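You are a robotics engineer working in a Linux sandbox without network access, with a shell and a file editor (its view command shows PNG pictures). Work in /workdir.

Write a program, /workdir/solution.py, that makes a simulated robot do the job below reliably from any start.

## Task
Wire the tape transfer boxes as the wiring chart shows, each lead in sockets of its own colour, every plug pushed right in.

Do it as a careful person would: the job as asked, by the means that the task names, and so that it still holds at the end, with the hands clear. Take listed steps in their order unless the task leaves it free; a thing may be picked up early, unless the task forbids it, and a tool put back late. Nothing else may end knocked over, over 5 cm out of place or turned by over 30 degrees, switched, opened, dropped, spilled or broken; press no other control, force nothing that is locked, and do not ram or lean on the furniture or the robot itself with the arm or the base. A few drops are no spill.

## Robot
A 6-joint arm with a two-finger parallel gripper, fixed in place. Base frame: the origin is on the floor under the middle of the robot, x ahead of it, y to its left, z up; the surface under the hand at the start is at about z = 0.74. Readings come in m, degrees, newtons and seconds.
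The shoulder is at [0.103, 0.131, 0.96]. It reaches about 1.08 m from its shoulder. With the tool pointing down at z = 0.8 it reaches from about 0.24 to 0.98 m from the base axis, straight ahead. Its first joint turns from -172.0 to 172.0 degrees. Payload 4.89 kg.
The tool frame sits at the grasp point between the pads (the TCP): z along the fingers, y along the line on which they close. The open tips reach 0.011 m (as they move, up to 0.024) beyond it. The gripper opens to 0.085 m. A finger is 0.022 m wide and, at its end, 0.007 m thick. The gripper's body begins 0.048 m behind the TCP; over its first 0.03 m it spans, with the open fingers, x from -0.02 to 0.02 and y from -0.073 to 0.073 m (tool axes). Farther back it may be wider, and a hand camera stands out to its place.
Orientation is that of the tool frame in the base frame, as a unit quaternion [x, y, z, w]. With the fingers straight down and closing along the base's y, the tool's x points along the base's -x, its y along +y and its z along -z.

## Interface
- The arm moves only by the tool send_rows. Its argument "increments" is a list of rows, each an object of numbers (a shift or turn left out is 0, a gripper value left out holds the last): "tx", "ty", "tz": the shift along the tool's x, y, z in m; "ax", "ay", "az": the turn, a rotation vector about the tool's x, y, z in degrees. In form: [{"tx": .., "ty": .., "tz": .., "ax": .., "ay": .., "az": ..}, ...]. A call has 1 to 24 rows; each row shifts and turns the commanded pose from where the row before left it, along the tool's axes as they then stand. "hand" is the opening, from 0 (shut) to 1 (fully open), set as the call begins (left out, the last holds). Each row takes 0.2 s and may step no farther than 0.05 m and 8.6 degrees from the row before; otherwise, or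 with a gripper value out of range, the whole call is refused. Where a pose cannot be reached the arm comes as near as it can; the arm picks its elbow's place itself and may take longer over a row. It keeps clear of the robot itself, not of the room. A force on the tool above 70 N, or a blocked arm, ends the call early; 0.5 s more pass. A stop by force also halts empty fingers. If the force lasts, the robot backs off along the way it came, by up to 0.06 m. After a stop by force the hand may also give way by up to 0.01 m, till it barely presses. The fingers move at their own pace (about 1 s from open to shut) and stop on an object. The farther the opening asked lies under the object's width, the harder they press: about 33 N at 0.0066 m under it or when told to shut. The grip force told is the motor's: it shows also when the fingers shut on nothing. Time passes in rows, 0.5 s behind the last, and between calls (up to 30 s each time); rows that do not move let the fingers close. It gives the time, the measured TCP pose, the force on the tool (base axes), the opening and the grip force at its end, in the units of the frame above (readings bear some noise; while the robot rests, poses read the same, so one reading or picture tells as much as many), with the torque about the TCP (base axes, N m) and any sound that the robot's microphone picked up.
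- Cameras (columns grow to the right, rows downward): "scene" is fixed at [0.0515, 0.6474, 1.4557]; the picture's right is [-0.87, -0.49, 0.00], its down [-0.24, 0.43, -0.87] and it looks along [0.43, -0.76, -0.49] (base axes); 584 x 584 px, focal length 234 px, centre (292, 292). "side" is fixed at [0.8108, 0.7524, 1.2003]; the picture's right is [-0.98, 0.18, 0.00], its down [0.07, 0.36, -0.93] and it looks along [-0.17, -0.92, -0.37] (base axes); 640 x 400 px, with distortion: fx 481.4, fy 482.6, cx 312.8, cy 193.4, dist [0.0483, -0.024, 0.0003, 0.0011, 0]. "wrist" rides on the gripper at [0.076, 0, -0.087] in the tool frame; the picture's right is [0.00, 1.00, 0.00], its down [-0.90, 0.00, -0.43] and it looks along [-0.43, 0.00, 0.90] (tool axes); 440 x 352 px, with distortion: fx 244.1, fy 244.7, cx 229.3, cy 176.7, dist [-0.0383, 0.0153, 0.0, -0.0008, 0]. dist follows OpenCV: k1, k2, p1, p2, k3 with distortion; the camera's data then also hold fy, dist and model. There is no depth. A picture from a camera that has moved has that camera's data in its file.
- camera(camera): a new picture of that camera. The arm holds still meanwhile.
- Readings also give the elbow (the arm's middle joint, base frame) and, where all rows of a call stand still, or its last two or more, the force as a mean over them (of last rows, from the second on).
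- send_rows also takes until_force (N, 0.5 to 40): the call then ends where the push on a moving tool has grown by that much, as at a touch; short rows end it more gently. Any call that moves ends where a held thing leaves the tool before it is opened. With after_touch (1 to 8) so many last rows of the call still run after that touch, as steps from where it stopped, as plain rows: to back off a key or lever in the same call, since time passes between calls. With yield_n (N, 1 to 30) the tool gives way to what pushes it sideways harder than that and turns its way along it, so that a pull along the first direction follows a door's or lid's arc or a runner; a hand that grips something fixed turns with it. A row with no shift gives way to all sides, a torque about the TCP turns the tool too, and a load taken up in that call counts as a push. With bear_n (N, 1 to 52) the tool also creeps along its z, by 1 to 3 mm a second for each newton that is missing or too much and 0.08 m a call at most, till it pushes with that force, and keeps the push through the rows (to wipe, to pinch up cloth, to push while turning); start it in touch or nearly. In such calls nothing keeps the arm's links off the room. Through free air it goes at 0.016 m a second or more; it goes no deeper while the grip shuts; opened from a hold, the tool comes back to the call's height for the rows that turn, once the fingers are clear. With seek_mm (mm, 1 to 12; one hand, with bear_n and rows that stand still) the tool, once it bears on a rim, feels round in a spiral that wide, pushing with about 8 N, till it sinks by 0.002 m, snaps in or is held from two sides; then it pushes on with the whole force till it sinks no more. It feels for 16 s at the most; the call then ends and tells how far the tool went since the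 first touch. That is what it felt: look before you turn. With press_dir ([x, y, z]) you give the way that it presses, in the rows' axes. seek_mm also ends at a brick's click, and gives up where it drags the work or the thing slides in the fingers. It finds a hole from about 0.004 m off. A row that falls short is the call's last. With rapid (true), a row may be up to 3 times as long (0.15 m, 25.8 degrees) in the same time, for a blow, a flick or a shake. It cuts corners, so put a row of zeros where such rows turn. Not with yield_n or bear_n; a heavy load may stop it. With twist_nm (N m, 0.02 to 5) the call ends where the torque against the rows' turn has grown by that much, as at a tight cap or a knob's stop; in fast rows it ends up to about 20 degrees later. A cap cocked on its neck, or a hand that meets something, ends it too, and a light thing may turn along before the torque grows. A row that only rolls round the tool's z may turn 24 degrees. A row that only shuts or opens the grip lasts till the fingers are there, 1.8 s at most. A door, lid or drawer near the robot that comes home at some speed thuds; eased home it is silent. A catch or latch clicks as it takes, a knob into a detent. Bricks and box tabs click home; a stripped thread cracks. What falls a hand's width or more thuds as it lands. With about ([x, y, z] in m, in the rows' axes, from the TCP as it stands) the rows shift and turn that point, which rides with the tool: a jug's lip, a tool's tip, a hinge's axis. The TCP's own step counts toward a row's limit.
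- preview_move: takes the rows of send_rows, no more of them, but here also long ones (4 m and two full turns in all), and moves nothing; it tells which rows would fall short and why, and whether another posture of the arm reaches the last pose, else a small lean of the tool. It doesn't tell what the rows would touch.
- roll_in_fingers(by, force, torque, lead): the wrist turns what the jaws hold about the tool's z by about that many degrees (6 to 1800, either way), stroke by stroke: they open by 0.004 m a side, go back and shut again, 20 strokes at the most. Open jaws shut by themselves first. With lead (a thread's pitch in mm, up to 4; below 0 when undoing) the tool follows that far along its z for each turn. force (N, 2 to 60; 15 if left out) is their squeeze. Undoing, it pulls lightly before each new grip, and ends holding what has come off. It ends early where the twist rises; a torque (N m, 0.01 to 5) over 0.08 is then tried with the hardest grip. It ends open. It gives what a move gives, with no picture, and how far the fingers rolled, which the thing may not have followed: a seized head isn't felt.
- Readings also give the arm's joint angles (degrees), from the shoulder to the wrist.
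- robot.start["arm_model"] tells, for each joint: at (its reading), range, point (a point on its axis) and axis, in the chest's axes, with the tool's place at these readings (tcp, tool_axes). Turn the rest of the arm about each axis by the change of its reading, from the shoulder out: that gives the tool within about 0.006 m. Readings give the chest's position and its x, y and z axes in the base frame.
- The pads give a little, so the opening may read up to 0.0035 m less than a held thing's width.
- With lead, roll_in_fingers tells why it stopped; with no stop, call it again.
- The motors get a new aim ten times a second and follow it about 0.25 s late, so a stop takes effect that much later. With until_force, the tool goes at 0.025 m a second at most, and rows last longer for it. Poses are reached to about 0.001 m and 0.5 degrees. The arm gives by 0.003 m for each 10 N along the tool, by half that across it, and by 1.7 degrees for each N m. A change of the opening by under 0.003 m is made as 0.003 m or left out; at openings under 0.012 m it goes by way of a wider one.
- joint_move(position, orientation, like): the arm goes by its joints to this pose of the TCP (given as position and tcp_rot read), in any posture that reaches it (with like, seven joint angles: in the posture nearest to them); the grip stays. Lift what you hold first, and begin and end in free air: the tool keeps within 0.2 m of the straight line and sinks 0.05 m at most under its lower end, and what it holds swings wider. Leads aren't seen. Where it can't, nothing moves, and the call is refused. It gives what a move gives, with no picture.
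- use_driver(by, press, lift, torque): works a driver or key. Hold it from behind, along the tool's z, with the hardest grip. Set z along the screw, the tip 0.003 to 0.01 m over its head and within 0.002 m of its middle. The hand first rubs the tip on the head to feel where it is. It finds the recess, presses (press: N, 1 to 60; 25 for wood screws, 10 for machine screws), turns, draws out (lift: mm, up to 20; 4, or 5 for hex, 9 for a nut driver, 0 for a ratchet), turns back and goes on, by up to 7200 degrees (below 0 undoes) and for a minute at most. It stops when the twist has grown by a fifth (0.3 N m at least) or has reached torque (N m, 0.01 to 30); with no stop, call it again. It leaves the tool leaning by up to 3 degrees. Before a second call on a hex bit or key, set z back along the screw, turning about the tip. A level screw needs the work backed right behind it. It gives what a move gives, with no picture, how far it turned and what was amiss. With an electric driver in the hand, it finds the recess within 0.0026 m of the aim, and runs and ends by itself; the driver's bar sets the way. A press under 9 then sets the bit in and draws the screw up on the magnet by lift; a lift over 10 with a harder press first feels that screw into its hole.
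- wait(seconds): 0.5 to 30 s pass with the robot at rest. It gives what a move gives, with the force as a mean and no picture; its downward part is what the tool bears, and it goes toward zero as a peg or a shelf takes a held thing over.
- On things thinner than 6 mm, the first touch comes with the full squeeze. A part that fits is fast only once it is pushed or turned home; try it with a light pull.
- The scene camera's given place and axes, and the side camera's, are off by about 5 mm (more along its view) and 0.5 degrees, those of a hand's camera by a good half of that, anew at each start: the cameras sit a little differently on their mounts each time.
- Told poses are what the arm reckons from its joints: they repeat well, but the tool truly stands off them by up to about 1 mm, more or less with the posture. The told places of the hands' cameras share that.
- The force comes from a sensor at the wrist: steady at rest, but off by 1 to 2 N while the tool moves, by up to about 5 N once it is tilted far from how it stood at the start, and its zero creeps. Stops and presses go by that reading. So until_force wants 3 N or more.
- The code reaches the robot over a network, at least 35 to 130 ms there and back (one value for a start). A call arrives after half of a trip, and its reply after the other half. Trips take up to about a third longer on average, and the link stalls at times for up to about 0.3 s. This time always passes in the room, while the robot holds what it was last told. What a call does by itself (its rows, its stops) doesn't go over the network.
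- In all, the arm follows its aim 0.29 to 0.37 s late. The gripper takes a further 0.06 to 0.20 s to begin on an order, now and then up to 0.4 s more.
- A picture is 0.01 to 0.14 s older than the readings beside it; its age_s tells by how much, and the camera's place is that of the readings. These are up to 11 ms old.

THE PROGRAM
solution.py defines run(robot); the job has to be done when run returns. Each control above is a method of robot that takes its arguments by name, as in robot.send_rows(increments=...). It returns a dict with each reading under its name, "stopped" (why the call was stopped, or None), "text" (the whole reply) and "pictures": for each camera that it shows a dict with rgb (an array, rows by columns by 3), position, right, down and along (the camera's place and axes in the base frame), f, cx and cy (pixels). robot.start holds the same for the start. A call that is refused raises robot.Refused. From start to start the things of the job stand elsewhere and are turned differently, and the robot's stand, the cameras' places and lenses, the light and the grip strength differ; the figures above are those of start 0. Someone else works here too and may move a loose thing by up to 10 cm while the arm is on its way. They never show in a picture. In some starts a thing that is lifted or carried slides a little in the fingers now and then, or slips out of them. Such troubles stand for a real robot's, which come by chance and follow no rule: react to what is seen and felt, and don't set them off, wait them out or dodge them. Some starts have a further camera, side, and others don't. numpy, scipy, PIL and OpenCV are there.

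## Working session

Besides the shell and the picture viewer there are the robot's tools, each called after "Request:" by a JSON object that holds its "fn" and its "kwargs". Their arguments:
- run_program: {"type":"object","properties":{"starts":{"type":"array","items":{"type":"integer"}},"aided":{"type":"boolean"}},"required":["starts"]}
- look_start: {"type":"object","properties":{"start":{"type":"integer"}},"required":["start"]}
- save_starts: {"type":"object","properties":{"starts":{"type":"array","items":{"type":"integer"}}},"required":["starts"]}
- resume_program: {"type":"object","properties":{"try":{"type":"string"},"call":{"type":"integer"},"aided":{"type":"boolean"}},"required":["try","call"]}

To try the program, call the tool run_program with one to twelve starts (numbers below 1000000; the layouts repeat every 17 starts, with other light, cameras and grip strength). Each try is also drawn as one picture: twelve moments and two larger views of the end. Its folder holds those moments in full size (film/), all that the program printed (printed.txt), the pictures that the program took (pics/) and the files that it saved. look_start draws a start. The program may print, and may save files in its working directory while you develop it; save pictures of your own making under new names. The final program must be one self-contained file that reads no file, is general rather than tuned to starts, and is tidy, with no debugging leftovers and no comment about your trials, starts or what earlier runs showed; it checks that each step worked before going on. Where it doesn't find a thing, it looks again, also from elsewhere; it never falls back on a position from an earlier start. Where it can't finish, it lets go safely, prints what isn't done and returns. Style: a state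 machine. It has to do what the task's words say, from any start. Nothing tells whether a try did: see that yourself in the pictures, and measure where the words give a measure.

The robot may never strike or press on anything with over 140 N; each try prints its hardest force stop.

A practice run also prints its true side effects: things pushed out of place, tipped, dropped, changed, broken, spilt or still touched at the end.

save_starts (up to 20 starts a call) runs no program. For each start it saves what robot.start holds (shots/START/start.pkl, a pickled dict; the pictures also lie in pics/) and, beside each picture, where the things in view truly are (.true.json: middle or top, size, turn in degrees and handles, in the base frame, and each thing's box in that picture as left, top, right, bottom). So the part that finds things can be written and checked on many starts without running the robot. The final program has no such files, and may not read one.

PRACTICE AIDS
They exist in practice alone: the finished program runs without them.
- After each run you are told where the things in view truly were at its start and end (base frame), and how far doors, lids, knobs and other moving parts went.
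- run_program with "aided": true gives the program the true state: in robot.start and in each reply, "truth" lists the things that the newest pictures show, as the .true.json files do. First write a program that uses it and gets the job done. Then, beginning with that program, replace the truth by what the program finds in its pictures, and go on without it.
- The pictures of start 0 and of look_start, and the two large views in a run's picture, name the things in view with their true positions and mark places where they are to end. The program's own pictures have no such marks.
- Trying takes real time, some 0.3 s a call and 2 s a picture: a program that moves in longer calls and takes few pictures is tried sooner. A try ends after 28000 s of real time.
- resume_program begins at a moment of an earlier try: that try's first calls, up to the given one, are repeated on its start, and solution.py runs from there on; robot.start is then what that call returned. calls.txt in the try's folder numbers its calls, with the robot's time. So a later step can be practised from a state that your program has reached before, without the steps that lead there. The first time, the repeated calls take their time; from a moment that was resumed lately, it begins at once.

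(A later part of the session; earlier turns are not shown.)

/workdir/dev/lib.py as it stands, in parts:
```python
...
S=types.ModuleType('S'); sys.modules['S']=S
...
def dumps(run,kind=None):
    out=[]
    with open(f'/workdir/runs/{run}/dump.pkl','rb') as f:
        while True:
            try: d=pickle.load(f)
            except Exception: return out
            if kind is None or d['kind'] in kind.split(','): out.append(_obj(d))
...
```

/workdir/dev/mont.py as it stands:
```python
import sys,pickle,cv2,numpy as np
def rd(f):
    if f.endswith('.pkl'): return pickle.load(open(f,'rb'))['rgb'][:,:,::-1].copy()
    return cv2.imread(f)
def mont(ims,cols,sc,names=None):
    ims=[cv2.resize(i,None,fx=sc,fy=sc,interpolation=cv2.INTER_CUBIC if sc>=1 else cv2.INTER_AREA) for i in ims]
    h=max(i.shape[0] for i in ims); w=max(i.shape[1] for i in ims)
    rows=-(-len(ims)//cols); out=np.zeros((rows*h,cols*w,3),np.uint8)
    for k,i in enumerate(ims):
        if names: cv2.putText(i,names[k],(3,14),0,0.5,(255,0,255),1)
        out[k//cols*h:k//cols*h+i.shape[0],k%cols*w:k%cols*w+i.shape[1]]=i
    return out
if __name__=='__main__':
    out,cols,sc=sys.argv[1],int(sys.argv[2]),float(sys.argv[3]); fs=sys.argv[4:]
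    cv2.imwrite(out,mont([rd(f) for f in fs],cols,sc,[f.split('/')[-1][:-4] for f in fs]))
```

```bash
cd /workdir && cat src/50_plan.py src/60_job.py
```

```text
# ---------------------------------------------------------------- what to do next

@dataclass(eq=False)
class Grasp:
    """A way to take hold of a plug. Only a square one is good for plugging it in."""
    plug: Plug
    point: np.ndarray
    rot: np.ndarray
    opening: float
    room: float
    square: bool
    on_cord: bool = False

    @property
    def position(self):
        return self.point - self.rot @ GRIP_AT


def cord_from(plug, leads):
    lead = next(lead for lead in leads if plug in lead.plugs)
    return lead.cord if plug is lead.plugs[0] else lead.cord[::-1]


def obstacles(leads, plug, skip=(0, 6)):
    """Balls (x, y, z, radius) that fill all leads, but for the plug and a stretch of its cord."""
    balls = []
    for lead in leads:
        cord = np.delete(cord_from(plug, leads), np.s_[skip[0]:skip[1]], axis=0) if plug in lead.plugs else lead.cord
        balls.append(np.c_[cord, np.full(len(cord), 0.002)])
        balls += [np.c_[other.at(np.array([-18, -9, -3, 3, 9, 17, 22, 27]) / 1000), np.array([4, 6, 6, 6, 6, 3, 2, 2]) / 1000]
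                  for other in lead.plugs if other is not plug]
    return np.concatenate(balls)


def finger_room(point, yaw, opening, balls):
    """How far the balls keep from fingers that come down on `point`; below 0 they are in the way."""
    along, across, height = ((balls[:, :3] - point) @ turn(UP, yaw)).T
    half_width = opening / 2 + np.interp(height, [0.026, 0.034, 0.044], [0.007, 0.014, 0.03])
    lean = np.maximum(height, 0) * np.tan(np.radians(GRIP_TILT))
    ahead, aside = np.abs(along + lean / 2) - 0.011 - lean / 2, np.abs(across) - half_width
    gap = np.hypot(np.maximum(ahead, 0), np.maximum(aside, 0)) + np.minimum(np.maximum(ahead, aside), 0) - balls[:, 3]
    return float(np.min(gap[height > -0.012], initial=0.05))


def choose_grasp(arm, plug, leads):
    """The best way to take a loose plug: squarely, else askew, else by its cord."""
    def ways(point, yaw, balls, openings, twists):
        for twist, tilt, roll in itertools.product(twists, (GRIP_TILT, 26), (0, 8, 16)):
            rot = tool_axes(yaw + twist, tilt, roll)
            rooms = [finger_room(point, yaw + twist, opening + abs(twist) / 2500, balls) for opening in openings]
            k = next((k for k, room in enumerate(rooms) if room > 0.002), -1)
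            grasp = Grasp(plug, point, rot, openings[k] + abs(twist) / 2500, rooms[k], (twist, tilt, roll) == (0, GRIP_TILT, 0))
            if (abs(wrap(yaw + twist)) < 125 and grasp.room > -0.001 and hand_fits(grasp.position, rot)
                    and arm.bend(grasp.position + 0.03 * UP, rot) > 12):
                yield grasp

    grasp = next(ways(plug.centre, plug.yaw, obstacles(leads, plug), (0.024, 0.02, 0.017), (0, -15, 15, -30, 30)), None)
    if grasp:
        grasp.square &= plug.centre[2] < 0.0085 and abs(plug.pitch) < 4.5
        return grasp
    cord = cord_from(plug, leads)
    for k in range(2, 30):
        yaw = yaw_of(cord[k - 2] - cord[k + 2])
        balls = obstacles(leads, plug, (max(k - 5, 0), k + 6))
        grasp = next(ways(cord[k], yaw if abs(yaw) < 110 else wrap(yaw + 180), balls, (0.016, 0.013), (0,)), None)
        if grasp and grasp.room > 0.001:
            grasp.square, grasp.on_cord = False, True
            return grasp
    return None


def likely_cord(a, b):
    """Balls along the bow that the cord will make between two plugs."""
    t = np.linspace(0, 1, 70)[:, None]
    for reach in np.arange(0.04, 0.32, 0.01):
        p, q, r, s = a.at(PLUG_TAIL), a.at(PLUG_TAIL - reach), b.at(PLUG_TAIL - reach), b.at(PLUG_TAIL)
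        cord = (1 - t) ** 3 * p + 3 * t * (1 - t) ** 2 * q + 3 * t * t * (1 - t) * r + t ** 3 * s
        run = np.r_[0, np.cumsum(np.linalg.norm(np.diff(cord, axis=0), axis=1))]
        if run[-1] > CORD_LENGTH - 0.01:
            break
    cord[:, 2] = np.maximum(np.interp(run, [0.02, 0.14], [p[2], 0.002]), np.interp(run[-1] - run, [0.02, 0.14], [s[2], 0.002]))
    bodies = [np.c_[plug.at(np.array([-0.018, -0.008, 0.0, 0.008])), np.full(4, PLUG_RADIUS)]
              for plug in (a, b) if plug.socket is not None]
    return np.concatenate([np.c_[cord, np.full(len(cord), 0.002)], *bodies])


def plug_in(sockets, k):
    """The plug as it sits in socket `k`."""
    return Plug(SOCKET_COLOURS[k], sockets[k] + (PIN_DEPTH - PLUG_TIP) * AHEAD, AHEAD, socket=k)


def open_moves(leads, chart, sockets):
    """The moves that the chart allows: (plug, its partner, socket, the partner's socket, detour)."""
    far_end = {i: j for pair in chart for i, j in (pair, pair[::-1])}
    taken = {plug.socket for lead in leads for plug in lead.plugs}
    for colour in COLOURS:
        loose = []
        for lead in (lead for lead in leads if lead.colour == colour):
            a, b = sorted(lead.plugs, key=lambda plug: (plug.socket is not None, -plug.centre[1]))
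            if b.socket is None:
                loose.append((a, b))
            elif a.socket is None and far_end[b.socket] not in taken:
                yield a, b, far_end[b.socket], b.socket, 0.0
        free = [pair for pair in chart if SOCKET_COLOURS[pair[0]] == colour and not taken & set(pair)]
        ways = [(sum((plug.centre[1] - sockets[k][1]) ** 2 for ends, pair in zip(loose, order) for plug, k in zip(ends, pair)), order)
                for order in itertools.permutations(free, min(len(free), len(loose)))]
        for n, (a, b) in enumerate(loose[:len(free)]):
            for i, j in free:
                detour = min(cost for cost, order in ways if order[n] == (i, j)) - min(ways)[0]
                yield from ((a, b, i, j, detour), (b, a, j, i, detour))


def covered(plugs, balls):
    """For each plug, how surely the balls would keep the fingers from it, from 0 to 1."""
    return np.array([np.clip(0.6 - finger_room(plug.centre, plug.yaw, 0.018, balls) / 0.012, 0, 1) for plug in plugs])


def free_spot(arm, plug, leads, coming):
    """A place near a loose plug where it would lie clear of all leads, and best of those to come."""
    balls = obstacles(leads, plug, (0, 16))
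    spots = []
    for x, y in itertools.product(np.arange(-0.21, -0.055, 0.015), plug.centre[1] + np.arange(-0.12, 0.121, 0.008)):
        spot = np.array([x, y, PLUG_RADIUS])
        room = min(finger_room(spot + s * AHEAD, 0, 0.018, balls) for s in (-0.012, 0.016))
        cost = 0.25 * np.linalg.norm(spot - plug.centre) - 2 * min(room, 0.008) - min(room, 0.015)
        cost -= sum(weight * min(finger_room(spot, 0, 0.018, cord), 0.01) for weight, cord in coming)
        if BENCH_RIGHT + 0.04 < y < BENCH_LEFT - 0.03:
            spots.append((cost, len(spots), spot))
    rot = tool_axes(0, GRIP_TILT)
    return next((spot for _, _, spot in sorted(spots) if arm.bend(spot + 0.05 * UP, rot) > 25), None)


# ---------------------------------------------------------------- the job

class Job:
    """The state machine. Each state is a method that returns the next state, or None at the end."""

    def __init__(self, robot):
        self.robot, self.arm = robot, Arm(robot)
        self.sockets = np.c_[np.zeros(len(SOCKET_Y)), SOCKET_Y, np.full(len(SOCKET_Y), SOCKET_Z)]
        self.chart, self.leads, self.seated = None, [], {}
        self.level = 0.0
        self.rounds = 0
        self.failures = collections.Counter()

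    def run(self):
        state = self.locate
        while state:
            note(state.__name__, self.arm.reply["time"], self.robot.n)
            state = state()

    def locate(self):
        """Find the row of sockets."""
        arm, home = self.arm, self.arm.position
        fit = match_socket_row(arm.view(self.robot.start["pictures"]["wrist"]))
        for yaw in (0, -50, 50, -100, 100):
            if fit:
                break
            arm.move((home, tool_axes(yaw, 20)), rest=1)
            fit = match_socket_row(arm.view())
        if not fit:
            return self.finish
        arm.set_frame(turn(UP, fit[2]), np.r_[fit[1], BENCH_TOP])
        return self.measure

    def measure(self):
        """Measure the sockets from near by."""
        views = []
        for y, yaw, pitch, distance in ((0.42, 25, 50, 0.22), (0.33, -15, 62, 0.2), (0.18, 25, 42, 0.22),
                                        (0.03, -25, 55, 0.2), (-0.13, 25, 60, 0.22), (-0.22, -20, 45, 0.22)):
            views += self.arm.look_at((0, y, 0.05), distance, yaw, pitch)
        for _ in range(2):
            self.sockets, counts = survey_sockets(self.arm, views, self.sockets)
        note('cal', self.arm.origin, self.arm.mount, counts)
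        return self.read

    def read(self):
        """Read the wiring chart."""
        self.chart = read_chart(self.arm.look_at((CHART_X, 0.11, 0.26), 0.39, 0, 86)[0])
        return self.survey if self.chart else self.finish

    def survey(self):
        """Look over the whole bench, and find the leads."""
        places = sorted((-0.27, -0.10, 0.07, 0.24, 0.41), key=lambda y: y * (1 if self.arm.aim[1] < 0.07 else -1))
        views = [self.arm.look_at((-0.11, y, 0), 0.39, 0, 12)[0] for y in places]
        self.leads = find_leads([Tints(view) for view in views], list(self.seated.values()), self.leads)
        dump('survey', views, self)
        self.rounds += 1
        return self.plan if self.rounds < 40 and len(self.seated) < len(self.sockets) else self.finish

    def plan(self):
        """Choose the move that leaves the other loose plugs free to be taken."""
        loose = [plug for lead in self.leads for plug in lead.plugs if plug.socket is None]
        grasps = {plug: choose_grasp(self.arm, plug, self.leads) for plug in loose}
        moves = []
        for plug, partner, k, far, detour in open_moves(self.leads, self.chart, self.sockets):
            grasp, others = grasps[plug], [other for other in loose if other not in (plug, partner)]
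            if grasp:
                cord = likely_cord(plug_in(self.sockets, k), partner)
                final = likely_cord(plug_in(self.sockets, k), plug_in(self.sockets, far))
                cover = np.maximum(covered(others, cord), 0.5 * covered(others, final))
                cost = (cover.sum() + 2 * abs(plug.centre[1] - self.sockets[k][1]) + 15 * detour + self.failures[k]
                        + 0.4 * (partner.socket is None) + 1.0 * (not grasp.square) + 1.5 * grasp.on_cord - 0.3 * self.sockets[k][1])
                victims = [other for other, part in zip(others, covered(others, cord)) if part > 0.6 and grasps[other] and not grasps[other].on_cord]
                moves.append((cost, len(moves), plug, k, victims, cord, final))
        if not moves:
            return self.finish
        moves.sort()
        _, _, self.plug, self.socket, victims, cord, _ = moves[0]
        self.coming = [(0.1, move[6]) for move in moves]
        if victims and grasps[self.plug].square:
            self.plug, self.socket = victims[0], None
            self.coming.append((2.0, cord))
        note('moves', [(round(m[0], 2), m[2].colour[0], round(m[2].centre[1] * 1000), m[3], len(m[4])) for m in moves[:6]])
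        return self.inspect

    def inspect(self):
        """Measure the chosen plug from near by, and settle how to take it."""
        plug = self.plug
        target = np.array([min(plug.centre[0] + 0.025, -0.025), plug.centre[1], plug.centre[2]])
        views = self.arm.look_at(target, 0.2, 0, 32, (-16, 16))
        found = fit_plug([Tints(view) for view in views], plug.colour, plug.centre, [plug.yaw])
        dump('inspect', views, self, found)
        note('plug', plug.colour, plug.centre * 1000, plug.yaw, plug.pitch, found and (found.centre * 1000, found.yaw, found.pitch, found.score))
        if not found or found.score < 0.55 or not found.same_as(plug):
            return self.survey
        plug.centre, plug.axis = found.centre, found.axis
        self.grasp = choose_grasp(self.arm, plug, self.leads)
        return self.take if self.grasp else self.survey

    def take(self):
        """Come down on the plug, feel for the bench top, and shut the fingers."""
        arm, grasp = self.arm, self.grasp
        note('grasp', grasp.square, grasp.on_cord, grasp.opening, grasp.room, self.socket)
        lying = grasp.point[2] < 0.012
        point = np.r_[grasp.point[:2], PLUG_RADIUS if lying else grasp.point[2]] + self.level * UP
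        position = point - grasp.rot @ GRIP_AT
        self.over = position + np.array([0, 0, 0.075 - point[2]])
        arm.travel(self.over, grasp.rot, opening=grasp.opening)
        arm.move(position + 0.012 * UP, step=0.03, rest=1)
        if lying:
            touched = not arm.move(position - 0.006 * UP, step=0.003, until_force=3)
            level = arm.position[2] - (position[2] - self.level - 0.0015)
            note('touch', touched, level * 1000, (arm.position - position) * 1000)
            if touched and abs(level - self.level) < 0.0025:
                self.level = level
            else:
                grasp.square = False
            arm.move(np.r_[position[:2], arm.aim[2] + (0.0008 if grasp.on_cord else 0.0015)])
        else:
            arm.move(position, step=0.003, until_force=4)
        arm.send([{}], opening=0)
        note('grip', arm.opening * 1000, arm.reply['finger_force'], arm.force)
        if not (0.002 < arm.opening < 0.0065 if grasp.on_cord else 0.0095 < arm.opening < 0.0145):
            return self.let_go
        centre = np.r_[grasp.point[:2], PLUG_RADIUS + self.level]
        self.held_at = arm.rot.T @ (centre - arm.position) * (1, 0, 1)
        self.held_axis = unit(arm.rot.T @ heading(grasp.plug.yaw) * (1, 0, 1))
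        note('held', self.held_at * 1000, self.held_axis)
        dump('held', [arm.view()], self)
        return self.carry if grasp.square and self.socket is not None else self.shift

    def let_go(self):
        """Open the fingers and lift them clear."""
        arm = self.arm
        arm.send([{}], opening=min(arm.opening + 0.008, READY_OPENING))
        arm.move(arm.aim + 0.012 * UP, arm.aim + np.array([-0.01, 0, 0.11 - arm.aim[2]]), step=0.03)
        return self.survey

    def shift(self):
        """Lay the plug down where it is free."""
        arm, grasp = self.arm, self.grasp
        spot = free_spot(arm, grasp.plug, self.leads, self.coming)
        note('spot', spot)
        if spot is not None:
            swing = turn(UP, -np.clip(grasp.plug.yaw, -45, 45) if grasp.on_cord else -yaw_of(-grasp.rot[:, 0]))
            rot = swing @ grasp.rot if grasp.on_cord else tool_axes(0, GRIP_TILT)
            position = spot + swing @ (grasp.point - grasp.plug.centre) * (1, 1, 0) - rot @ GRIP_AT
            lift = (0.008 if grasp.on_cord else 0.05) * UP
            arm.move(np.r_[arm.aim[:2], max(arm.aim[2], (position + lift)[2])], step=0.02)
            arm.move((position + lift, rot), position + 0.008 * UP, step=0.015, swing=5)
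            arm.move(position - 0.005 * UP, step=0.003, until_force=3)
            arm.move(arm.aim + 0.001 * UP)
        return self.let_go

    def socket_pose(self, depth):
        """The pose in which the held plug's pin is `depth` inside the socket."""
        pitch = np.degrees(np.arcsin((tool_axes(0, GRIP_TILT) @ self.held_axis)[2]))
        rot = tool_axes(0, GRIP_TILT - pitch, self.roll)
        return self.sockets[self.socket] + self.level * UP + (depth - PLUG_TIP) * AHEAD - rot @ self.held_at, rot

    def depth(self):
        return (self.arm.position + self.arm.rot @ (self.held_at + PLUG_TIP * self.held_axis) - self.sockets[self.socket])[0]

    def carry(self):
        """Carry the plug over the other leads, to just before its socket."""
        arm = self.arm
        for self.roll in range(0, 50, 5):
            if arm.reaches(*self.socket_pose(0.02)):
                break
        position, rot = self.socket_pose(-0.02)
        high = np.array([min(arm.aim[0], position[0]), arm.aim[1], position[2] + 0.028])
        arm.move(arm.aim + 0.015 * UP, high, (position + 0.028 * UP, rot), position, self.socket_pose(-0.006)[0],
                 step=0.02, swing=6, rest=2)
        note('carried', self.roll, arm.opening * 1000, arm.force, (arm.position - arm.aim) * 1000)
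        dump('front', [arm.view()], self)
        return self.insert if arm.opening > 0.009 else self.let_go

    def insert(self):
        """Put the pin into the hole and push it home."""
        arm = self.arm
        push = dict(zip('xyz', arm.aim_rot.T @ AHEAD))
        aimed = arm.aim - arm.position
        arm.move(self.socket_pose(0.0065)[0] + aimed * (0, 1, 1), step=0.002, until_force=9)
        self.report('enter')
        if self.depth() < 0.003:
            arm.send([{}] * 10, bear_n=12, seek_mm=4, press_dir=[float(v) for v in push.values()])
            arm.sync()
            self.report('seek')
        if self.depth() < 0.003:
            self.failures[self.socket] += 1
            arm.move(arm.aim - 0.03 * AHEAD, step=0.01)
            self.grasp.plug.centre = arm.position * (1, 1, 0)
            return self.shift
        arm.move(arm.aim + (0.02 - self.depth()) * AHEAD, step=0.002, until_force=26, yield_n=1.5)
        snapped = "snap" in arm.reply["text"]
        arm.sync()
        self.report('push')
        arm.move(arm.aim - 0.0005 * AHEAD)
        if not snapped:
            note('NOT SEATED', self.socket)
        self.seated[self.socket] = plug_in(self.sockets, self.socket)
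        return self.let_go

    def report(self, what):
        arm = self.arm
        tip = arm.position + arm.rot @ (self.held_at + PLUG_TIP * self.held_axis) - self.sockets[self.socket] - self.level * UP
        note(' ', what, self.socket, 'tip', tip * 1000, 'F', arm.force, 'open', arm.opening * 1000, arm.reply['stopped'], re.findall('heard.*', arm.reply['text']))

    def finish(self):
        self.arm.move(np.r_[min(self.arm.aim[0], -0.1), self.arm.aim[1], 0.25])
        note('done', sorted(self.seated))


def run(robot):
    Job(robot).run()
```

```bash
cd /workdir && for f in dev/rec.py dev/resume.py dev/e1.py dev/lib.py dev/sv.py dev/hv.py; do echo "### $f"; cat $f; done; ls runs
```

```text
### dev/rec.py


import pickle as _pk, time as _tm, re
np.set_printoptions(precision=2,suppress=True,linewidth=200,legacy='1.25')
class _Rec:
    def __init__(s,r):
        s._r=r; s.start=r.start; s.Refused=r.Refused; s.f=open('log.pkl','wb'); _pk.dump(('start',{},r.start),s.f); s.n=0
    def __getattr__(s,name):
        fn=getattr(s._r,name)
        def call(**kw):
            out=fn(**kw); s.n+=1; _pk.dump((name,kw,{k:v for k,v in out.items() if k not in('pictures','truth')}),s.f); s.f.flush(); return out
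        return call
_lf=open('log.txt','w'); _df=open('dump.pkl','wb')
def _fmt(a):
    if isinstance(a,(float,np.floating)): return f'{a:.4g}'
    if isinstance(a,(tuple,list)): return '('+' '.join(map(_fmt,a))+')'
    return str(a)
def note(*a):
    _lf.write(' '.join(map(_fmt,a))+'\n'); _lf.flush()
def _plain(o):
    if isinstance(o,(Plug,Lead,Grasp,View)): return {'_':type(o).__name__,**{k:_plain(v) for k,v in o.__dict__.items()}}
    if isinstance(o,(list,tuple)): return [_plain(v) for v in o]
    if isinstance(o,dict): return {k:_plain(v) for k,v in o.items()}
    return o
def dump(kind,views,job,extra=None):
    st={k:_plain(v) for k,v in job.__dict__.items() if k not in('robot','arm','coming') and not callable(v)}
    a=job.arm
    _pk.dump(dict(kind=kind,n=job.robot.n,views=_plain(views),job=st,extra=_plain(extra),truth=a.reply.get('truth'),arm=dict(axes=a.axes,origin=a.origin,mount=a.mount,aim=a.aim,aim_rot=a.aim_rot,position=a.position,rot=a.rot)),_df); _df.flush()
    if kind=='survey': note('leads',[(l.colour[0],round(l.cost),[p.socket if p.socket is not None else f'{p.centre[1]*1000:.0f}/{p.score:.2f}' for p in l.plugs]) for l in job.leads])
_run=run
def run(robot):
    t=_tm.time()
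    try: _run(_Rec(robot))
    finally: note('real',_tm.time()-t)
### dev/resume.py


def _obj(o):
    if isinstance(o,dict):
        d={k:_obj(v) for k,v in o.items() if k!='_'}
        if '_' in o:
            c=globals()[o['_']]; x=c.__new__(c); x.__dict__.update(d); return x
        return d
    if isinstance(o,list): return [_obj(v) for v in o]
    return o
def restore(robot,run,n):
    best=None
    with open(f'/workdir/runs/{run}/dump.pkl','rb') as f:
        while True:
            try: d=_pk.load(f)
            except EOFError: break
            if d['n']<=n: best=d
            else: break
    with open(f'/workdir/runs/{run}/log.pkl','rb') as f: st=_pk.load(f)[2]
    for k in ('arm_model','chest axes','chest position'): robot.start.setdefault(k,st[k])
    job=Job(robot); d=_obj(best); job.__dict__.update(d['job']); job.failures=collections.Counter(job.failures); job.coming=[]
    a=job.arm; a.axes,a.origin,a.mount=d['arm']['axes'],d['arm']['origin'],d['arm']['mount']; a.sync()
    if d['n']==n: a.aim,a.aim_rot=d['arm']['aim'],d['arm']['aim_rot']
    for l in job.leads: l.plugs=tuple(job.seated.get(p.socket,p) if p.socket is not None else p for p in l.plugs)
    return job
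def truth_near(job,p):
    a=job.arm; T=[t for t in a.robot.camera(camera='wrist').get('truth',[]) if 'plug' in t['name']]
    if not T: return None
    t=min(T,key=lambda t:np.linalg.norm(a.axes.T@(np.array(t['centre'])-a.origin)-p))
    return (a.axes.T@(np.array(t['centre'])-a.origin)-p)*1000, t['yaw']+90-yaw_of(a.axes[:,0]), t['tilt']-90
### dev/e1.py
def run(robot):
    robot=_Rec(robot); RUN,N='011_start0',533
    job=restore(robot,RUN,N); arm=job.arm; k=job.socket; hole=job.sockets[k]+job.level*UP
    def rep(w): note(w,'tcp',(arm.position-hole)*1000,'F',arm.force,'T',arm.axes.T@np.array(arm.reply['wrist_torque'])*1000,'open',arm.opening*1000,str(arm.reply['stopped'])[:30],re.findall('heard.*',arm.reply['text']),truth_near(job,hole))
    rep('start')
    arm.move(job.socket_pose(0.0065)[0],step=0.002,until_force=9); rep('enter')
    if job.depth()<0.003:
        arm.send([{}]*10,bear_n=12,seek_mm=4,press_dir=[float(v) for v in arm.aim_rot.T@AHEAD]); arm.sync(); rep('seek')
    arm.move(arm.aim+(0.02-job.depth())*AHEAD,step=0.002,until_force=26,yield_n=1.5); arm.sync(); rep('push')
    arm.send([{}],opening=0.02); rep('open')
    rot=tool_axes(0,0)
    pose=lambda depth: hole+(depth-PLUG_TIP-0.013-0.011)*AHEAD+0.015*UP
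    arm.move((pose(0.003),rot),step=0.01,swing=5,rest=1); rep('behind')
    arm.send([{}],opening=0.0085); rep('narrow')
    for F in (12,30,42):
        arm.move(pose(0.024),step=0.002,until_force=min(F,40),**({'yield_n':1.5} if F>12 else {})); arm.sync(); rep(f'push{F}')
        if 'snap' in arm.reply['text']: break
    arm.move(arm.aim-0.008*AHEAD); arm.send([{}],opening=0.02); rep('end')
### dev/lib.py
import sys,glob,pickle,types,cv2,numpy as np,os,time
sys.path.insert(0,'/workdir/dev')
from mont import mont
np.set_printoptions(precision=3,suppress=True,linewidth=170)
S=types.ModuleType('S'); sys.modules['S']=S
exec(compile(''.join(open(f).read() for f in sorted(glob.glob('/workdir/src/*.py'))),'S','exec'),S.__dict__)
def views(run):
    V,axes,origin=pickle.load(open(f'/workdir/runs/{run}/views.pkl','rb')); out={}
    for k,d in V.items():
        v=S.View(dict(rgb=d['rgb'],f=d['focal'][0],fy=d['focal'][1],cx=d['principal'][0],cy=d['principal'][1],dist=d['dist'],position=d['told_centre'],right=d['told_rot'][0],down=d['told_rot'][1],along=d['told_rot'][2]))
        v.rot,v.centre=d['rot'],d['centre']; out[k]=v
    return out,axes,origin
def log(run):
    out=[]
    with open(f'/workdir/runs/{run}/log.pkl','rb') as f:
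        while True:
            try: out.append(pickle.load(f))
            except Exception: return out
def show(ims,cols,sc,names=None,fn='m'):
    ims=[np.repeat(np.clip(i*255,0,255).astype(np.uint8)[...,None],3,2) if i.ndim==2 else i for i in ims]
    cv2.imwrite(f'/workdir/v/{fn}.png',mont([np.ascontiguousarray(i[:,:,::-1]) for i in ims],cols,sc,names))
def _obj(o):
    if isinstance(o,dict):
        d={k:_obj(v) for k,v in o.items() if k!='_'}
        if '_' in o:
            c=getattr(S,o['_']); x=c.__new__(c); x.__dict__.update(d); return x
        return d
    if isinstance(o,list): return [_obj(v) for v in o]
    return o
def dumps(run,kind=None):
    out=[]
    with open(f'/workdir/runs/{run}/dump.pkl','rb') as f:
        while True:
            try: d=pickle.load(f)
            except Exception: return out
            if kind is None or d['kind'] in kind.split(','): out.append(_obj(d))
def mosaic(vs,z=0.004,cell=0.001,yr=(0.56,-0.43),xr=(0.02,-0.33)):
    x,y=np.meshgrid(np.arange(*xr,-cell),np.arange(*yr,-cell),indexing='ij')
    P=np.stack([x,y,np.full_like(x,z)],-1); acc=0;w=0
    for v in vs:
        yc=v.on_plane(v.lens[:2,2],2,0)[1]
        ww=(v.clear(v.project(P))+1e-12)*np.exp(-np.abs(y-yc)/0.006)
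        acc=acc+v.resample(P)*ww[...,None]; w=w+ww
    return np.ascontiguousarray((acc/w[...,None]).astype(np.uint8))
def px(p): return np.rint(np.stack([(0.56-p[...,1])*1000,(0.02-p[...,0])*1000],-1)).astype(np.int32)
def draw(vs,leads,cords=True):
    im=mosaic(vs)
    for k,l in enumerate(leads):
        if cords: cv2.polylines(im,[px(l.cord)],False,[(255,0,255),(0,120,0),(0,160,255)][k%3],1)
        for q in l.plugs:
            if q.socket is None: cv2.arrowedLine(im,*map(tuple,px(q.at(np.array([-0.013,0.028]))).tolist()),(0,0,255),1)
    return im
### dev/sv.py
from lib import *
# sv.py run i j k... [c]  : survey mosaics
D=dumps(sys.argv[1],'survey'); a=sys.argv[2:]; c='c' in a
idx=[int(x) for x in a if x!='c']
show([draw(D[i]['views'],D[i]['job']['leads'],c) for i in idx],2 if len(idx)>2 else 1,0.9 if len(idx)>2 else 1.4,[f'{i} n{D[i]["n"]}' for i in idx]); print(len(D),D[0]['arm']['origin']*1000)
### dev/hv.py
from lib import *
D=dumps(sys.argv[1],'held,front'); ims=[];names=[]
want=[int(x) for x in sys.argv[2:]]
for a,b in zip(D,D[1:]):
    if b['kind']=='front' and (not want or b['job']['socket'] in want):
        for d in (a,b):
            v=d['views'][0]; u0,v0=map(int,v.lens[:2,2]); im=cv2.resize(v.rgb[v0-20:v0+110,u0-35:u0+35],None,fx=3,fy=3,interpolation=cv2.INTER_CUBIC)
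            im=np.clip((im/255.)**0.7*255,0,255).astype(np.uint8)
            ims.append(im); names.append(f"{d['kind']} {d['job']['socket']} n{d['n']}")
show(ims,8,1,names)
002_start0
003_start0
004_start0
005_start0
006_start0
007_start0
008_start0
008_start13
008_start5
009_start11
009_start15
009_start16
009_start3
009_start7
009_start8
010_start3
010_start7
011_start0
012_start0
```

```bash
cd /workdir && cat runs/011_start0/log.txt | cut -c1-260 | head -150; ls runs/011_start0 runs/011_start0/film
```

```text
locate 0 0
measure 0 0
cal [ 0.66 -0.28  0.74] [ 0.    0.    0.01  0.   -0.   -0.  ] [0 2 2 3 2 2 3 2 2 2 2 2 3 2 1 1]
read 14.5 12
survey 17.7 14
leads ((y 3 (470/0.98 431/0.98)) (y 6 (168/0.97 121/0.97)) (y 7 (-341/0.96 -290/0.91)) (w 10 (201/0.94 145/0.89)) (w 21 (-232/0.91 -182/0.84)) (w 8 (-83/0.88 -35/0.84)) (r 7 (296/0.99 256/0.97)) (r 4 (32/0.98 79/0.98)))
plan 27.9 24
moves ((0.76 y 470 0 0) (0.92 r 79 8 0) (1.14 w 201 1 0) (1.17 w -83 10 0) (1.25 y -290 12 0) (1.57 y 431 3 1))
inspect 27.9 24
plug yellow [-148.44  470.49    6.99] 32.41 4.274 ([-147.31  471.15    7.35] 33.41 3.97 0.9754)
take 40 28
grasp True False 0.024 0.02286 0
touch True 1.727 [ 0.93 -0.    0.23]
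grip 12.4 32.7 [ 0.33 -0.69  0.16]
held [-0.02 -0.   21.01] [-0.96  0.    0.26]
carry 47.1 34
carried 0 12.4 [-0.11 -0.78 -0.33] [-1.03  0.26 -0.2 ]
insert 50.9 36
  enter 0 tip [4.53 0.2  0.04] F [-4.53 -2.12 -0.6 ] open 12.4 None ()
  push 0 tip [15.14  0.37 -0.45] F [-18.31  -4.31   0.1 ] open 12.4 None (heard: snap)
let_go 56.3 39
survey 59.5 41
leads ((y 13 (0 392/0.99)) (y 6 (168/0.97 121/0.97)) (y 8 (-341/0.97 -295/0.96)) (w 11 (201/0.94 145/0.89)) (w 18 (-224/0.90 -186/0.83)) (w 9 (-82/0.86 -35/0.86)) (r 4 (300/0.99 256/0.98)) (r 5 (79/0.98 32/0.98)))
plan 68.5 51
moves ((0.92 r 79 8 0) (1.27 y -295 12 0) (1.65 y -341 14 1) (1.67 r 32 11 1) (2.1 y 392 3 1) (2.17 w -82 10 0))
inspect 68.5 51
plug red [-64.48  78.86   7.6 ] -12.9 2.592 ([-63.32  78.86   7.56] -12.64 1.659 0.9871)
take 78.7 55
grasp True False 0.024 0.0146 8
touch True 2.027 [ 5.19 -0.55 -1.2 ]
grip 12.4 32.8 [ 0.28 -0.68 -0.06]
held [ 0.06  0.   21.12] [-0.96  0.    0.27]
carry 85.3 61
carried 0 12.4 [ 0.01 -0.62 -0.48] [-0.12 -0.17  0.5 ]
insert 88.5 63
  enter 8 tip [ 4.46  0.13 -0.37] F [-4.88  0.35  0.4 ] open 12.4 None ()
  push 8 tip [14.94  0.14 -0.61] F [-20.65  -0.71   0.9 ] open 12.4 None (heard: snap)
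let_go 93.9 66
survey 97.1 68
leads ((y 24 (0 391/0.99)) (y 5 (168/0.98 121/0.97)) (y 6 (-338/0.97 -290/0.92)) (w 12 (201/0.94 145/0.92)) (w 50 (-230/0.91 -454/0.65)) (w 9 (-82/0.86 -35/0.86)) (r 15 (8 16/0.94)) (r 5 (302/0.99 256/0.97)))
plan 106.9 78
moves ((0.99 w -82 10 0) (0.99 w 201 1 0) (1.23 r 16 11 1) (1.26 y -290 12 0) (1.64 y -338 14 1) (2.09 y 391 3 1))
inspect 106.9 78
plug white [-79.83 -82.26   8.47] -8.46 1.553 ([-79.56 -82.12   8.04] -7.425 -4.213 0.8983)
take 117.5 82
grasp True False 0.024 0.02287 10
touch True 2.127 [ 6.45 -0.37 -1.4 ]
grip 12.4 32.8 [ 0.28 -0.45 -0.58]
held [ 0.55 -0.   21.05] [-0.96  0.    0.28]
carry 124.5 88
carried 0 12.4 [-0.04 -0.66 -0.45] [-0.1   0.11  0.  ]
insert 127.7 90
  enter 10 tip [ 5.39  0.29 -0.79] F [-2.76  0.35 -0.2 ] open 12.4 None ()
  push 10 tip [15.51  0.19 -0.92] F [-15.27  -0.57   2.1 ] open 12.4 None (heard: snap)
let_go 133 93
survey 135.8 95
leads ((y 13 (0 391/0.99)) (y 6 (121/0.97 168/0.97)) (y 7 (-341/0.97 -289/0.90)) (w 33 (10 -44/0.87)) (w 12 (201/0.92 145/0.91)) (w 12 (-230/0.88 -176/0.82)) (r 16 (8 16/0.93)) (r 5 (300/0.99 256/0.98)))
plan 145.2 105
moves ((0.23 r 16 11 0) (1.01 w 201 1 0) (1.25 y -289 12 0) (2.1 y 391 3 1) (2.31 w -176 13 0) (2.65 y -341 14 1))
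inspect 145.2 105
plug red [-47.71  16.08   8.21] -6.437 3.054 ([-45.75  15.86   7.42] -6.179 1.493 0.9885)
take 155 109
grasp True False 0.024 0.01672 11
touch True 2.127 [ 6.17  0.2  -1.5 ]
grip 12.4 32.8 [ 0.3  -0.94 -0.22]
held [-0.03  0.   21.9 ] [-0.96  0.    0.27]
carry 161.8 115
carried 0 12.4 [ 0.25 -0.64 -0.41] [-0.52 -0.07  0.4 ]
insert 165.6 117
  enter 11 tip [ 6.07  0.07 -0.  ] F [-2.55  0.   -1.2 ] open 12.4 None ()
  push 11 tip [14.77  0.05 -0.45] F [-16.48   0.78   0.3 ] open 12.4 None (heard: snap)
let_go 170.7 120
survey 173.6 122
leads ((y 23 (0 392/0.99)) (y 6 (168/0.97 121/0.97)) (y 7 (-342/0.97 -289/0.92)) (w 23 (10 -22/0.62)) (w 12 (201/0.94 145/0.90)) (w 25 (-232/0.91 -225/0.90)) (r 19 (8 11)) (r 6 (297/0.99 256/0.98)))
plan 182.9 132
moves ((1.75 y -289 12 0) (2.1 y 392 3 1) (3.08 r 256 6 1) (3.33 y 121 9 0) (3.37 w 145 5 0) (3.46 r 297 2 1))
inspect 182.9 132
plug yellow [ -41.88 -289.07    7.17] -11.28 -1.495 ([ -40.79 -289.12    7.6 ] -9.259 2.648 0.9821)
take 193.9 136
grasp True False 0.024 0.01951 12
touch True 2.127 [ 5.77 -0.09 -1.5 ]
grip 12 32.3 [ 0.24 -0.61 -0.34]
held [-0.15 -0.   21.4 ] [-0.96 -0.    0.27]
carry 201 142
carried 0 12 [ 0.06 -0.63 -0.73] [-0.36 -0.11 -0.3 ]
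insert 205.2 144
  enter 12 tip [ 4.7   0.32 -0.47] F [-4.67 -0.57 -0.2 ] open 12 None ()
  push 12 tip [14.84  0.29 -0.49] F [-19.02  -1.63   0.1 ] open 12 None (heard: snap)
let_go 210.5 147
survey 214.5 149
leads ((y 12 (0 393/0.99)) (y 18 (12 -329/0.97)) (y 6 (168/0.97 121/0.97)) (w 24 (10 -23/0.63)) (w 12 (201/0.93 145/0.88)) (w 86 (-453/0.63 -416/0.57)) (r 18 (8 11)) (r 5 (299/0.99 256/0.97)))
plan 223.7 159
moves ((0.22 y -329 14 0) (1.16 w 201 1 0) (2.1 y 393 3 1) (3.04 r 256 6 1) (3.35 w 145 5 0) (3.35 y 121 9 0))
inspect 223.7 159
plug yellow [ -51.13 -328.95    8.18] -32.63 0.3611 ([ -51.22 -329.28    8.08] -32.1 2.041 0.982)
take 235.3 163
grasp True False 0.024 0.04457 14
touch True 2.027 [ 5.73 -0.25 -1.6 ]
grip 12.4 33 [-0.01 -0.79 -0.2 ]
held [ 0.48 -0.   21.02] [-0.96  0.    0.27]
carry 242.4 169
carried 0 12.4 [ 0.06 -0.81 -0.8 ] [ 0.19  0.66 -0.2 ]
insert 246.2 171
  enter 14 tip [4.9  0.29 0.02] F [-4.95  0.85  0.3 ] open 12.4 None ()
  push 14 tip [13.88  0.44  1.62] F [-1.34 -0.78  1.  ] open 12.4 stopped in row 8: the force on the tool changed by as much as was asked; the commanded pose now lies on the row's line, as far along as the tool got (heard: snap)
let_go 252 174
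survey 254.6 176
leads ((y 13 (0 393/0.99)) (y 24 (12 14)) (y 6 (168/0.97 121/0.97)) (w 24 (10 -22/0.59)) (w 10 (201/0.94 144/0.89)) (w 76 (-456/0.74 -418/0.59)) (r 18 (8 11)) (r 5 (300/0.99 256/0.97)))
plan 263.8 186
moves ((1.13 w 201 1 0) (2.1 y 393 3 1) (2.96 r 256 6 1) (3.35 y 121 9 0) (3.4 w 144 5 0) (3.45 r 300 2 1))
inspect 263.8 186
plug white [-163.47  200.76    7.67] -7.23 1.066 ([-161.97  200.86    7.4 ] -6.643 1.092 0.9057)
take 272.8 190
grasp True False 0.017 -0.0004233 1
touch True 4.527 [ 0.42 -0.5   1.  ]
grip 12 33.4 [-0.25 -0.74 -0.45]
held [-0.13  0.   23.48] [-0.97  0.    0.26]
shift 279.5 196
spot [-0.11  0.21  0.01]
let_go 285.4 200
survey 288.2 202
leads ((y 14 (0 392/0.99)) (y 25 (12 14)) (y 7 (168/0.97 121/0.97)) (w 22 (10 -22/0.51)) (w 6 (208/0.89 143/0.85)) (w 51 (-451/0.68 -447/0.65)) (r 18 (8 11)) (r 6 (304/0.99 256/0.97)))
plan 297.4 212
moves ((1.14 w 208 1 0) (1.94 r 304 2 1) (2.1 y 392 3 1) (2.11 r 256 6 1) (2.78 y 121 9 0) (3.13 y 168 4 1))
inspect 297.4 212
plug white [-107.06  207.97    6.96] -6.792 -1.8 ([-107.11  208.28    7.46] -6.704 -1.383 0.8762)
take 308.1 216
grasp True False 0.024 0.0131 1
touch True 1.727 [-0.42  0.84 -1.8 ]
grip 12 33.1 [-0.13 -0.92 -0.23]
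held [ 0.41  0.   21.09] [-0.97 -0.    0.26]
carry 315.2 222
carried 0 12 [-0.06 -0.82 -0.67] [-0.06 -0.71  0.3 ]
insert 320.1 224
  enter 1 tip [ 5.16  0.33 -0.14] F [-4.95 -3.11 -0.7 ] open 12 None ()
  push 1 tip [14.55  0.21 -0.39] F [-17.75  -5.73   2.  ] open 12 None (heard: snap)
let_go 325.5 227
survey 328.8 229
leads ((y 14 (0 393/0.99)) (y 24 (12 14)) (y 5 (168/0.97 121/0.97)) (w 23 (10 -23/0.62)) (w 214 (1 -460/0.67)) (w 9 (157/0.95 437/0.93)) (r 18 (8 11)) (r 6 (299/0.99 256/0.97)))
plan 337.8 239
moves ((2.1 y 393 3 1) (2.61 y 168 4 2) (2.82 y 121 9 1) (2.95 r 299 2 1) (3.16 r 256 6 2) (3.72 w -23 7 1))
inspect 337.8 239
plug yellow [-68.83 393.22  12.18] -14.07 -10.44 ([-66.67 395.22   7.68] -20.05 2.327 0.9759)
take 349.1 243
grasp True False 0.02 0.002292 3
touch True 2.027 [ 6.79  0.45 -1.2 ]
grip 12.4 32.5 [ 0.13 -1.03 -0.22]
held [ 0.1   0.   22.01] [-0.97  0.    0.26]
carry 356.2 249
carried 0 12.4 [-0.03 -0.72 -0.59] [-0.44 -0.29 -0.1 ]
runs/011_start0:
calls.txt
dump.pkl
film
film.png
log.pkl
log.txt
pics
printed.txt
solution.py

runs/011_start0/film:
00_0s.png
01_24s.png
02_67s.png
03_94s.png
04_122s.png
05_181s.png
06_234s.png
07_325s.png
08_408s.png
09_519s.png
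10_717s.png
11_785s.png
```

View /workdir/start0/pics/000_side.png

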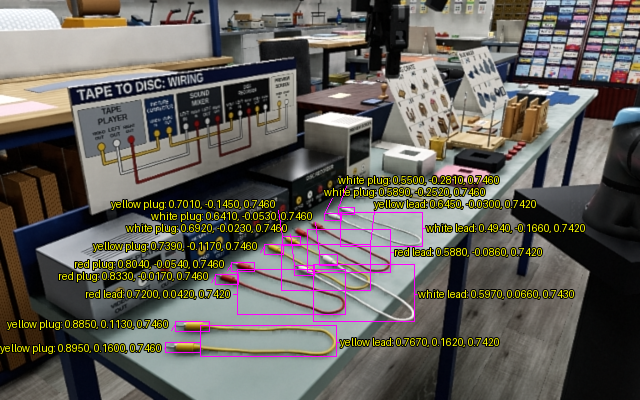

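```bash
cd /workdir/dev && python sv.py 011_start0 0 3 6 9 12 15
```

```text
23 [ 662.415 -277.274  738.105]
```

View /workdir/v/m.png

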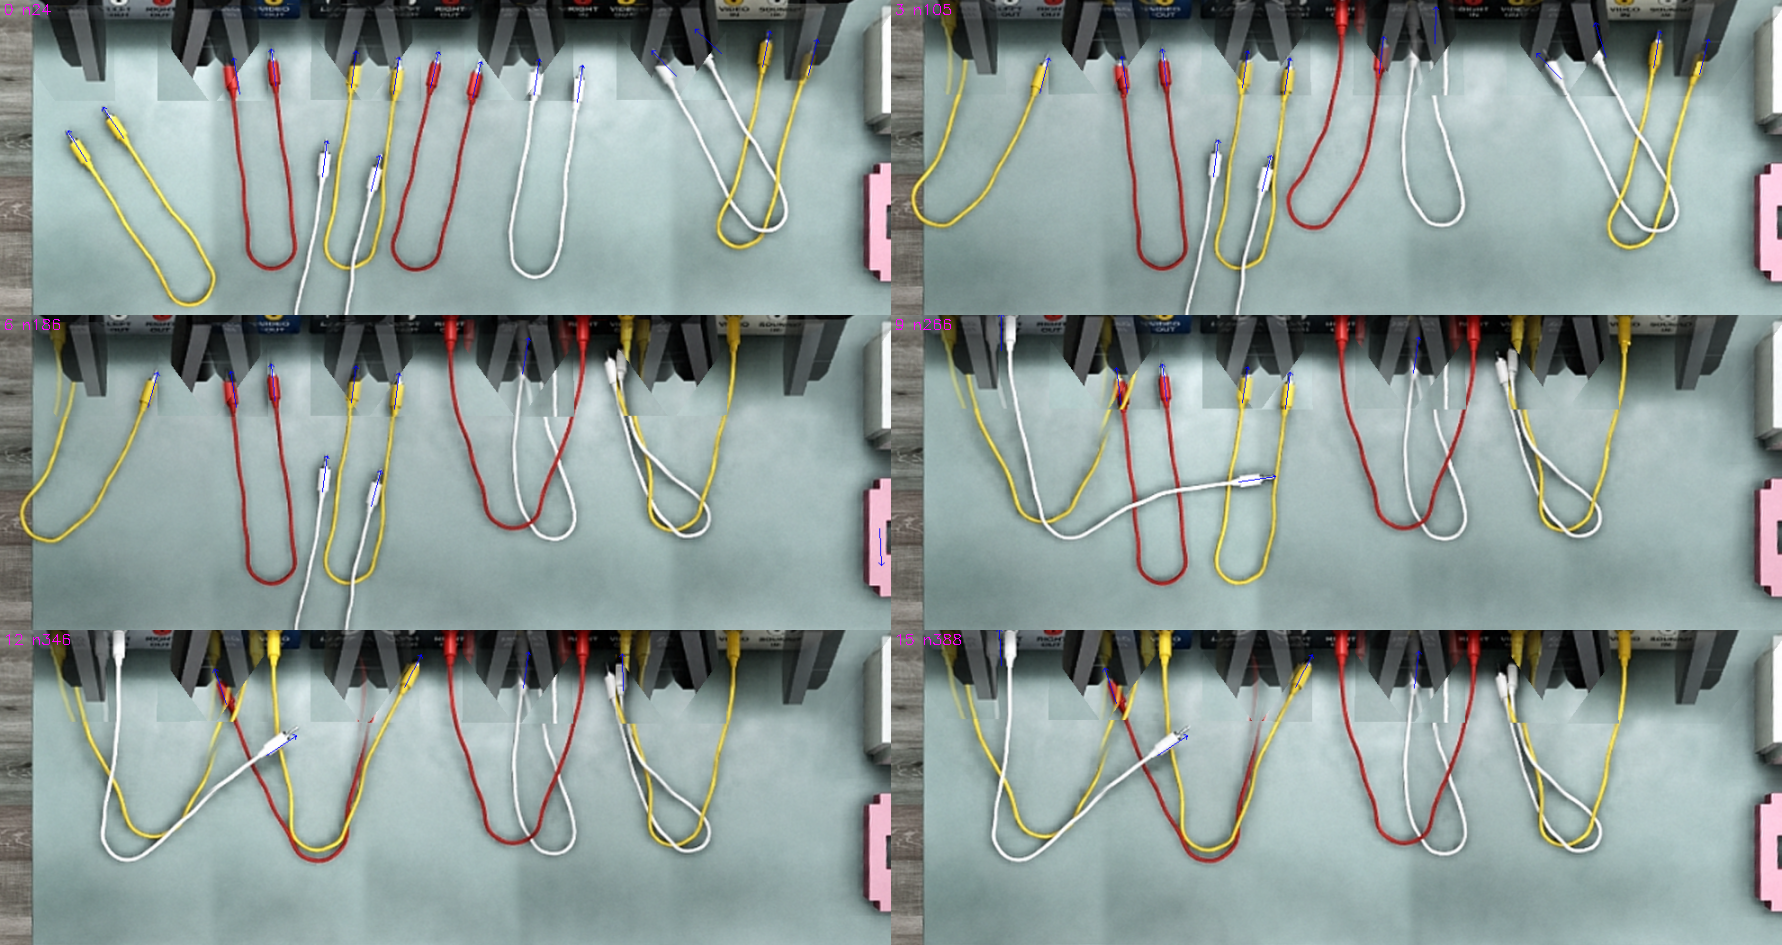

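```bash
cd /workdir && cat runs/012_start0/log.txt | cut -c1-260; grep -E "enter|push|seek|NOT" runs/011_start0/log.txt | cut -c1-130; grep -h "^cal" runs/0{08,09,10,11}*/log.txt runs/0{08,09,10}*/printed.txt 2>/dev/null | cut -c1-200; ls runs/009_start3 runs/010_start3; cd dev; python - <<'E'
from lib import *
d=dumps('011_start0','survey')[0]
print((d['job']['sockets']-np.c_[np.zeros(16),S.SOCKET_Y,np.full(16,.04)]).T*1000)
E
```

```text
start tcp [-39.84  -0.97  20.57] F [-0.07 -0.64 -0.8 ] T [ 63.64 -49.5   40.  ] open 12 None () ([-30.86  -0.19   0.97] -1 -5)
enter tcp [-28.6    0.1   21.47] F [-4.24  2.26  2.9 ] T [  91.92 -134.35  110.  ] open 12 None () ([-20.26   0.52   1.97] -1 -4)
push tcp [-19.48  -0.12  20.37] F [-19.94   3.11   0.3 ] T [183.85  56.57 190.  ] open 12 None (heard: snap) ([-11.77   0.52   0.97] -0.0004726 -2)
open tcp [-19.48  -0.12  20.37] F [-0.71 -0.54 -0.55] T [ 42.43 -84.85  40.  ] open 20 None () ([-11.77   0.52  -0.03] -0.0004726 -1)
behind tcp [-42.6   -2.17  14.77] F [-0.28 -0.14 -0.9 ] T [ 21.21 -49.5    0.  ] open 20 None () ([-11.77   0.52  -0.03] -0.0004726 -1)
narrow tcp [-42.6   -1.88  14.77] F [-0.2   0.47 -0.82] T [63.64 -7.07 30.  ] open 8.5 None () ([-11.06  -0.19  -0.03] 0.9995 -1)
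push12 tcp [-37.44  -1.11  14.77] F [-2.4   1.98 -0.3 ] T [  84.85 -141.42   40.  ] open 8.5 stopped in row 7: the force on () ([-10.36   0.52  -0.03] 0.9995 1)
push30 tcp [-36.66   0.38  14.97] F [-25.67  -4.03   2.6 ] T [ 21.21 205.06 -30.  ] open 8.5 None () ([-10.36   0.52  -0.03] -0.0004726 0)
push42 tcp [-35.67  -0.19  15.67] F [-44.19   4.6    2.8 ] T [141.43 466.69  80.  ] open 8.5 None () ([-10.36   0.52  -0.03] -0.0004726 0)
end tcp [-36.59  -0.82  15.87] F [-0.87 -0.25 -0.62] T [ 113.14 -113.14   10.  ] open 20.5 None () ([-10.36   0.52  -0.03] -1 0)
  enter 0 tip [4.53 0.2  0.04] F [-4.53 -2.12 -0.6 ] open 12.4 None ()
  push 0 tip [15.14  0.37 -0.45] F [-18.31  -4.31   0.1 ] open 12.4 None (heard: snap)
  enter 8 tip [ 4.46  0.13 -0.37] F [-4.88  0.35  0.4 ] open 12.4 None ()
  push 8 tip [14.94  0.14 -0.61] F [-20.65  -0.71   0.9 ] open 12.4 None (heard: snap)
  enter 10 tip [ 5.39  0.29 -0.79] F [-2.76  0.35 -0.2 ] open 12.4 None ()
  push 10 tip [15.51  0.19 -0.92] F [-15.27  -0.57   2.1 ] open 12.4 None (heard: snap)
  enter 11 tip [ 6.07  0.07 -0.  ] F [-2.55  0.   -1.2 ] open 12.4 None ()
  push 11 tip [14.77  0.05 -0.45] F [-16.48   0.78   0.3 ] open 12.4 None (heard: snap)
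  enter 12 tip [ 4.7   0.32 -0.47] F [-4.67 -0.57 -0.2 ] open 12 None ()
  push 12 tip [14.84  0.29 -0.49] F [-19.02  -1.63   0.1 ] open 12 None (heard: snap)
  enter 14 tip [4.9  0.29 0.02] F [-4.95  0.85  0.3 ] open 12.4 None ()
  push 14 tip [13.88  0.44  1.62] F [-1.34 -0.78  1.  ] open 12.4 stopped in row 8: the force on the tool changed by as much as wa
  enter 1 tip [ 5.16  0.33 -0.14] F [-4.95 -3.11 -0.7 ] open 12 None ()
  push 1 tip [14.55  0.21 -0.39] F [-17.75  -5.73   2.  ] open 12 None (heard: snap)
  enter 3 tip [ 4.45  0.4  -0.32] F [-5.02  0.78  0.5 ] open 12.4 None ()
  push 3 tip [14.22  0.17 -0.86] F [-19.66  -0.99   1.7 ] open 12.4 None (heard: snap)
  enter 4 tip [ 4.61 -0.07 -0.08] F [-3.61 -0.21 -0.9 ] open 12.4 None ()
  push 4 tip [14.69 -0.06 -0.48] F [-17.75  -2.05   1.9 ] open 12.4 None (heard: snap)
  enter 6 tip [ 4.66  0.15 -0.06] F [-4.6  0.5  0.2] open 12.4 None ()
  push 6 tip [11.63  0.24 -1.41] F [-26.09  -1.06   3.3 ] open 12.4 None ()
NOT SEATED 6
  enter 2 tip [ 3.93  0.31 -0.36] F [-5.23 -1.7  -1.8 ] open 12.4 None ()
  push 2 tip [14.38  0.32 -0.52] F [-20.51  -1.56   0.5 ] open 12.4 None (heard: snap)
  enter 9 tip [ 5.09  0.4  -0.12] F [-3.04  1.77 -0.4 ] open 12.4 None ()
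  push 9 tip [14.7   0.5  -0.66] F [-18.17  -0.07  -0.1 ] open 12.4 None (heard: snap)
  enter 5 tip [ 1.74 -0.4   0.07] F [-0.35 -0.64 -0.2 ] open 12 stopped in row 7: the force on the tool changed by as much as was 
  seek 5 tip [7.91 0.01 1.05] F [-7.42  1.07  0.01] open 12 stopped in row 10: it sank and bears again, or is held from two sides;
  push 5 tip [7.98 0.01 0.48] F [-2.62  1.2  -0.8 ] open 12 stopped in row 7: the force on the tool changed by as much as was aske
NOT SEATED 5
cal [ 0.76891291 -0.38290684  0.73821848] -45.00490615064569 [0.16448412 0.1170622  0.14937794] [-0.3815109   0.41173125 -1.16032579] [2 2 2 2 3 2 3 2 2 2 2 3 2 2 2 1]
cal [ 0.66338531 -0.3471479   0.73931155] -44.91719148502719 [ 0.07768769 -0.02743988  0.15747919] [-1.73637111  0.86046538 -0.28956045] [1 2 2 2 3 2 3 2 2 2 2 3 3 2 2 1]
cal [ 0.66352366 -0.34783861  0.73994949] -44.99075324584214 [0.11381426 0.1428347  0.01039384] [-0.23839411  1.97343466 -4.26545786] [2 2 2 2 3 2 3 2 2 2 2 3 3 2 2 1]
cal [ 0.6983505  -0.24170446  0.7388544 ] -44.983600678235874 [-0.01978627 -0.33379322 -0.02253413] [-0.38791591 -0.06550853 -4.79444874] [2 2 2 2 3 2 3 2 2 2 2 3 3 2 2 1]
cal [ 0.69759297 -0.17130752  0.73855357] -45.0757434113693 [0.05970566 0.31109099 0.05025441] [2.4099306  3.52561182 9.00624881] [1 2 2 2 2 2 3 3 2 2 2 3 3 3 2 1]
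cal [ 0.73346854 -0.27847806  0.73896803] -45.070247638039 [-0.05756765 -0.1270877  -0.18435124] [-1.65302292 -2.15194415  0.79605666] [2 2 2 2 3 2 3 2 2 2 2 2 3 2 2 1]
cal [ 0.66 -0.28  0.74] [ 0.    0.    0.01  0.   -0.   -0.  ] [0 2 2 3 2 2 3 2 2 2 2 2 3 2 1 1]
runs/009_start3:
calls.txt
film
film.png
log.pkl
log.txt
pics
printed.txt
solution.py
views.pkl

runs/010_start3:
calls.txt
film
film.png
log.pkl
log.txt
pics
printed.txt
solution.py
[[ 0.    -0.05   0.023  0.018  0.057 -0.03   0.053 -0.043 -0.034 -0.014 -0.05  -0.018  0.064  0.026  0.136 -0.137]
 [ 0.    -0.071 -0.086  0.086  0.142  0.128  0.063  0.047  0.021 -0.086 -0.125  0.076 -0.008 -0.021 -0.029 -0.138]
 [ 0.     0.     0.     0.     0.     0.     0.     0.     0.     0.     0.     0.     0.     0.     0.     0.   ]]
```

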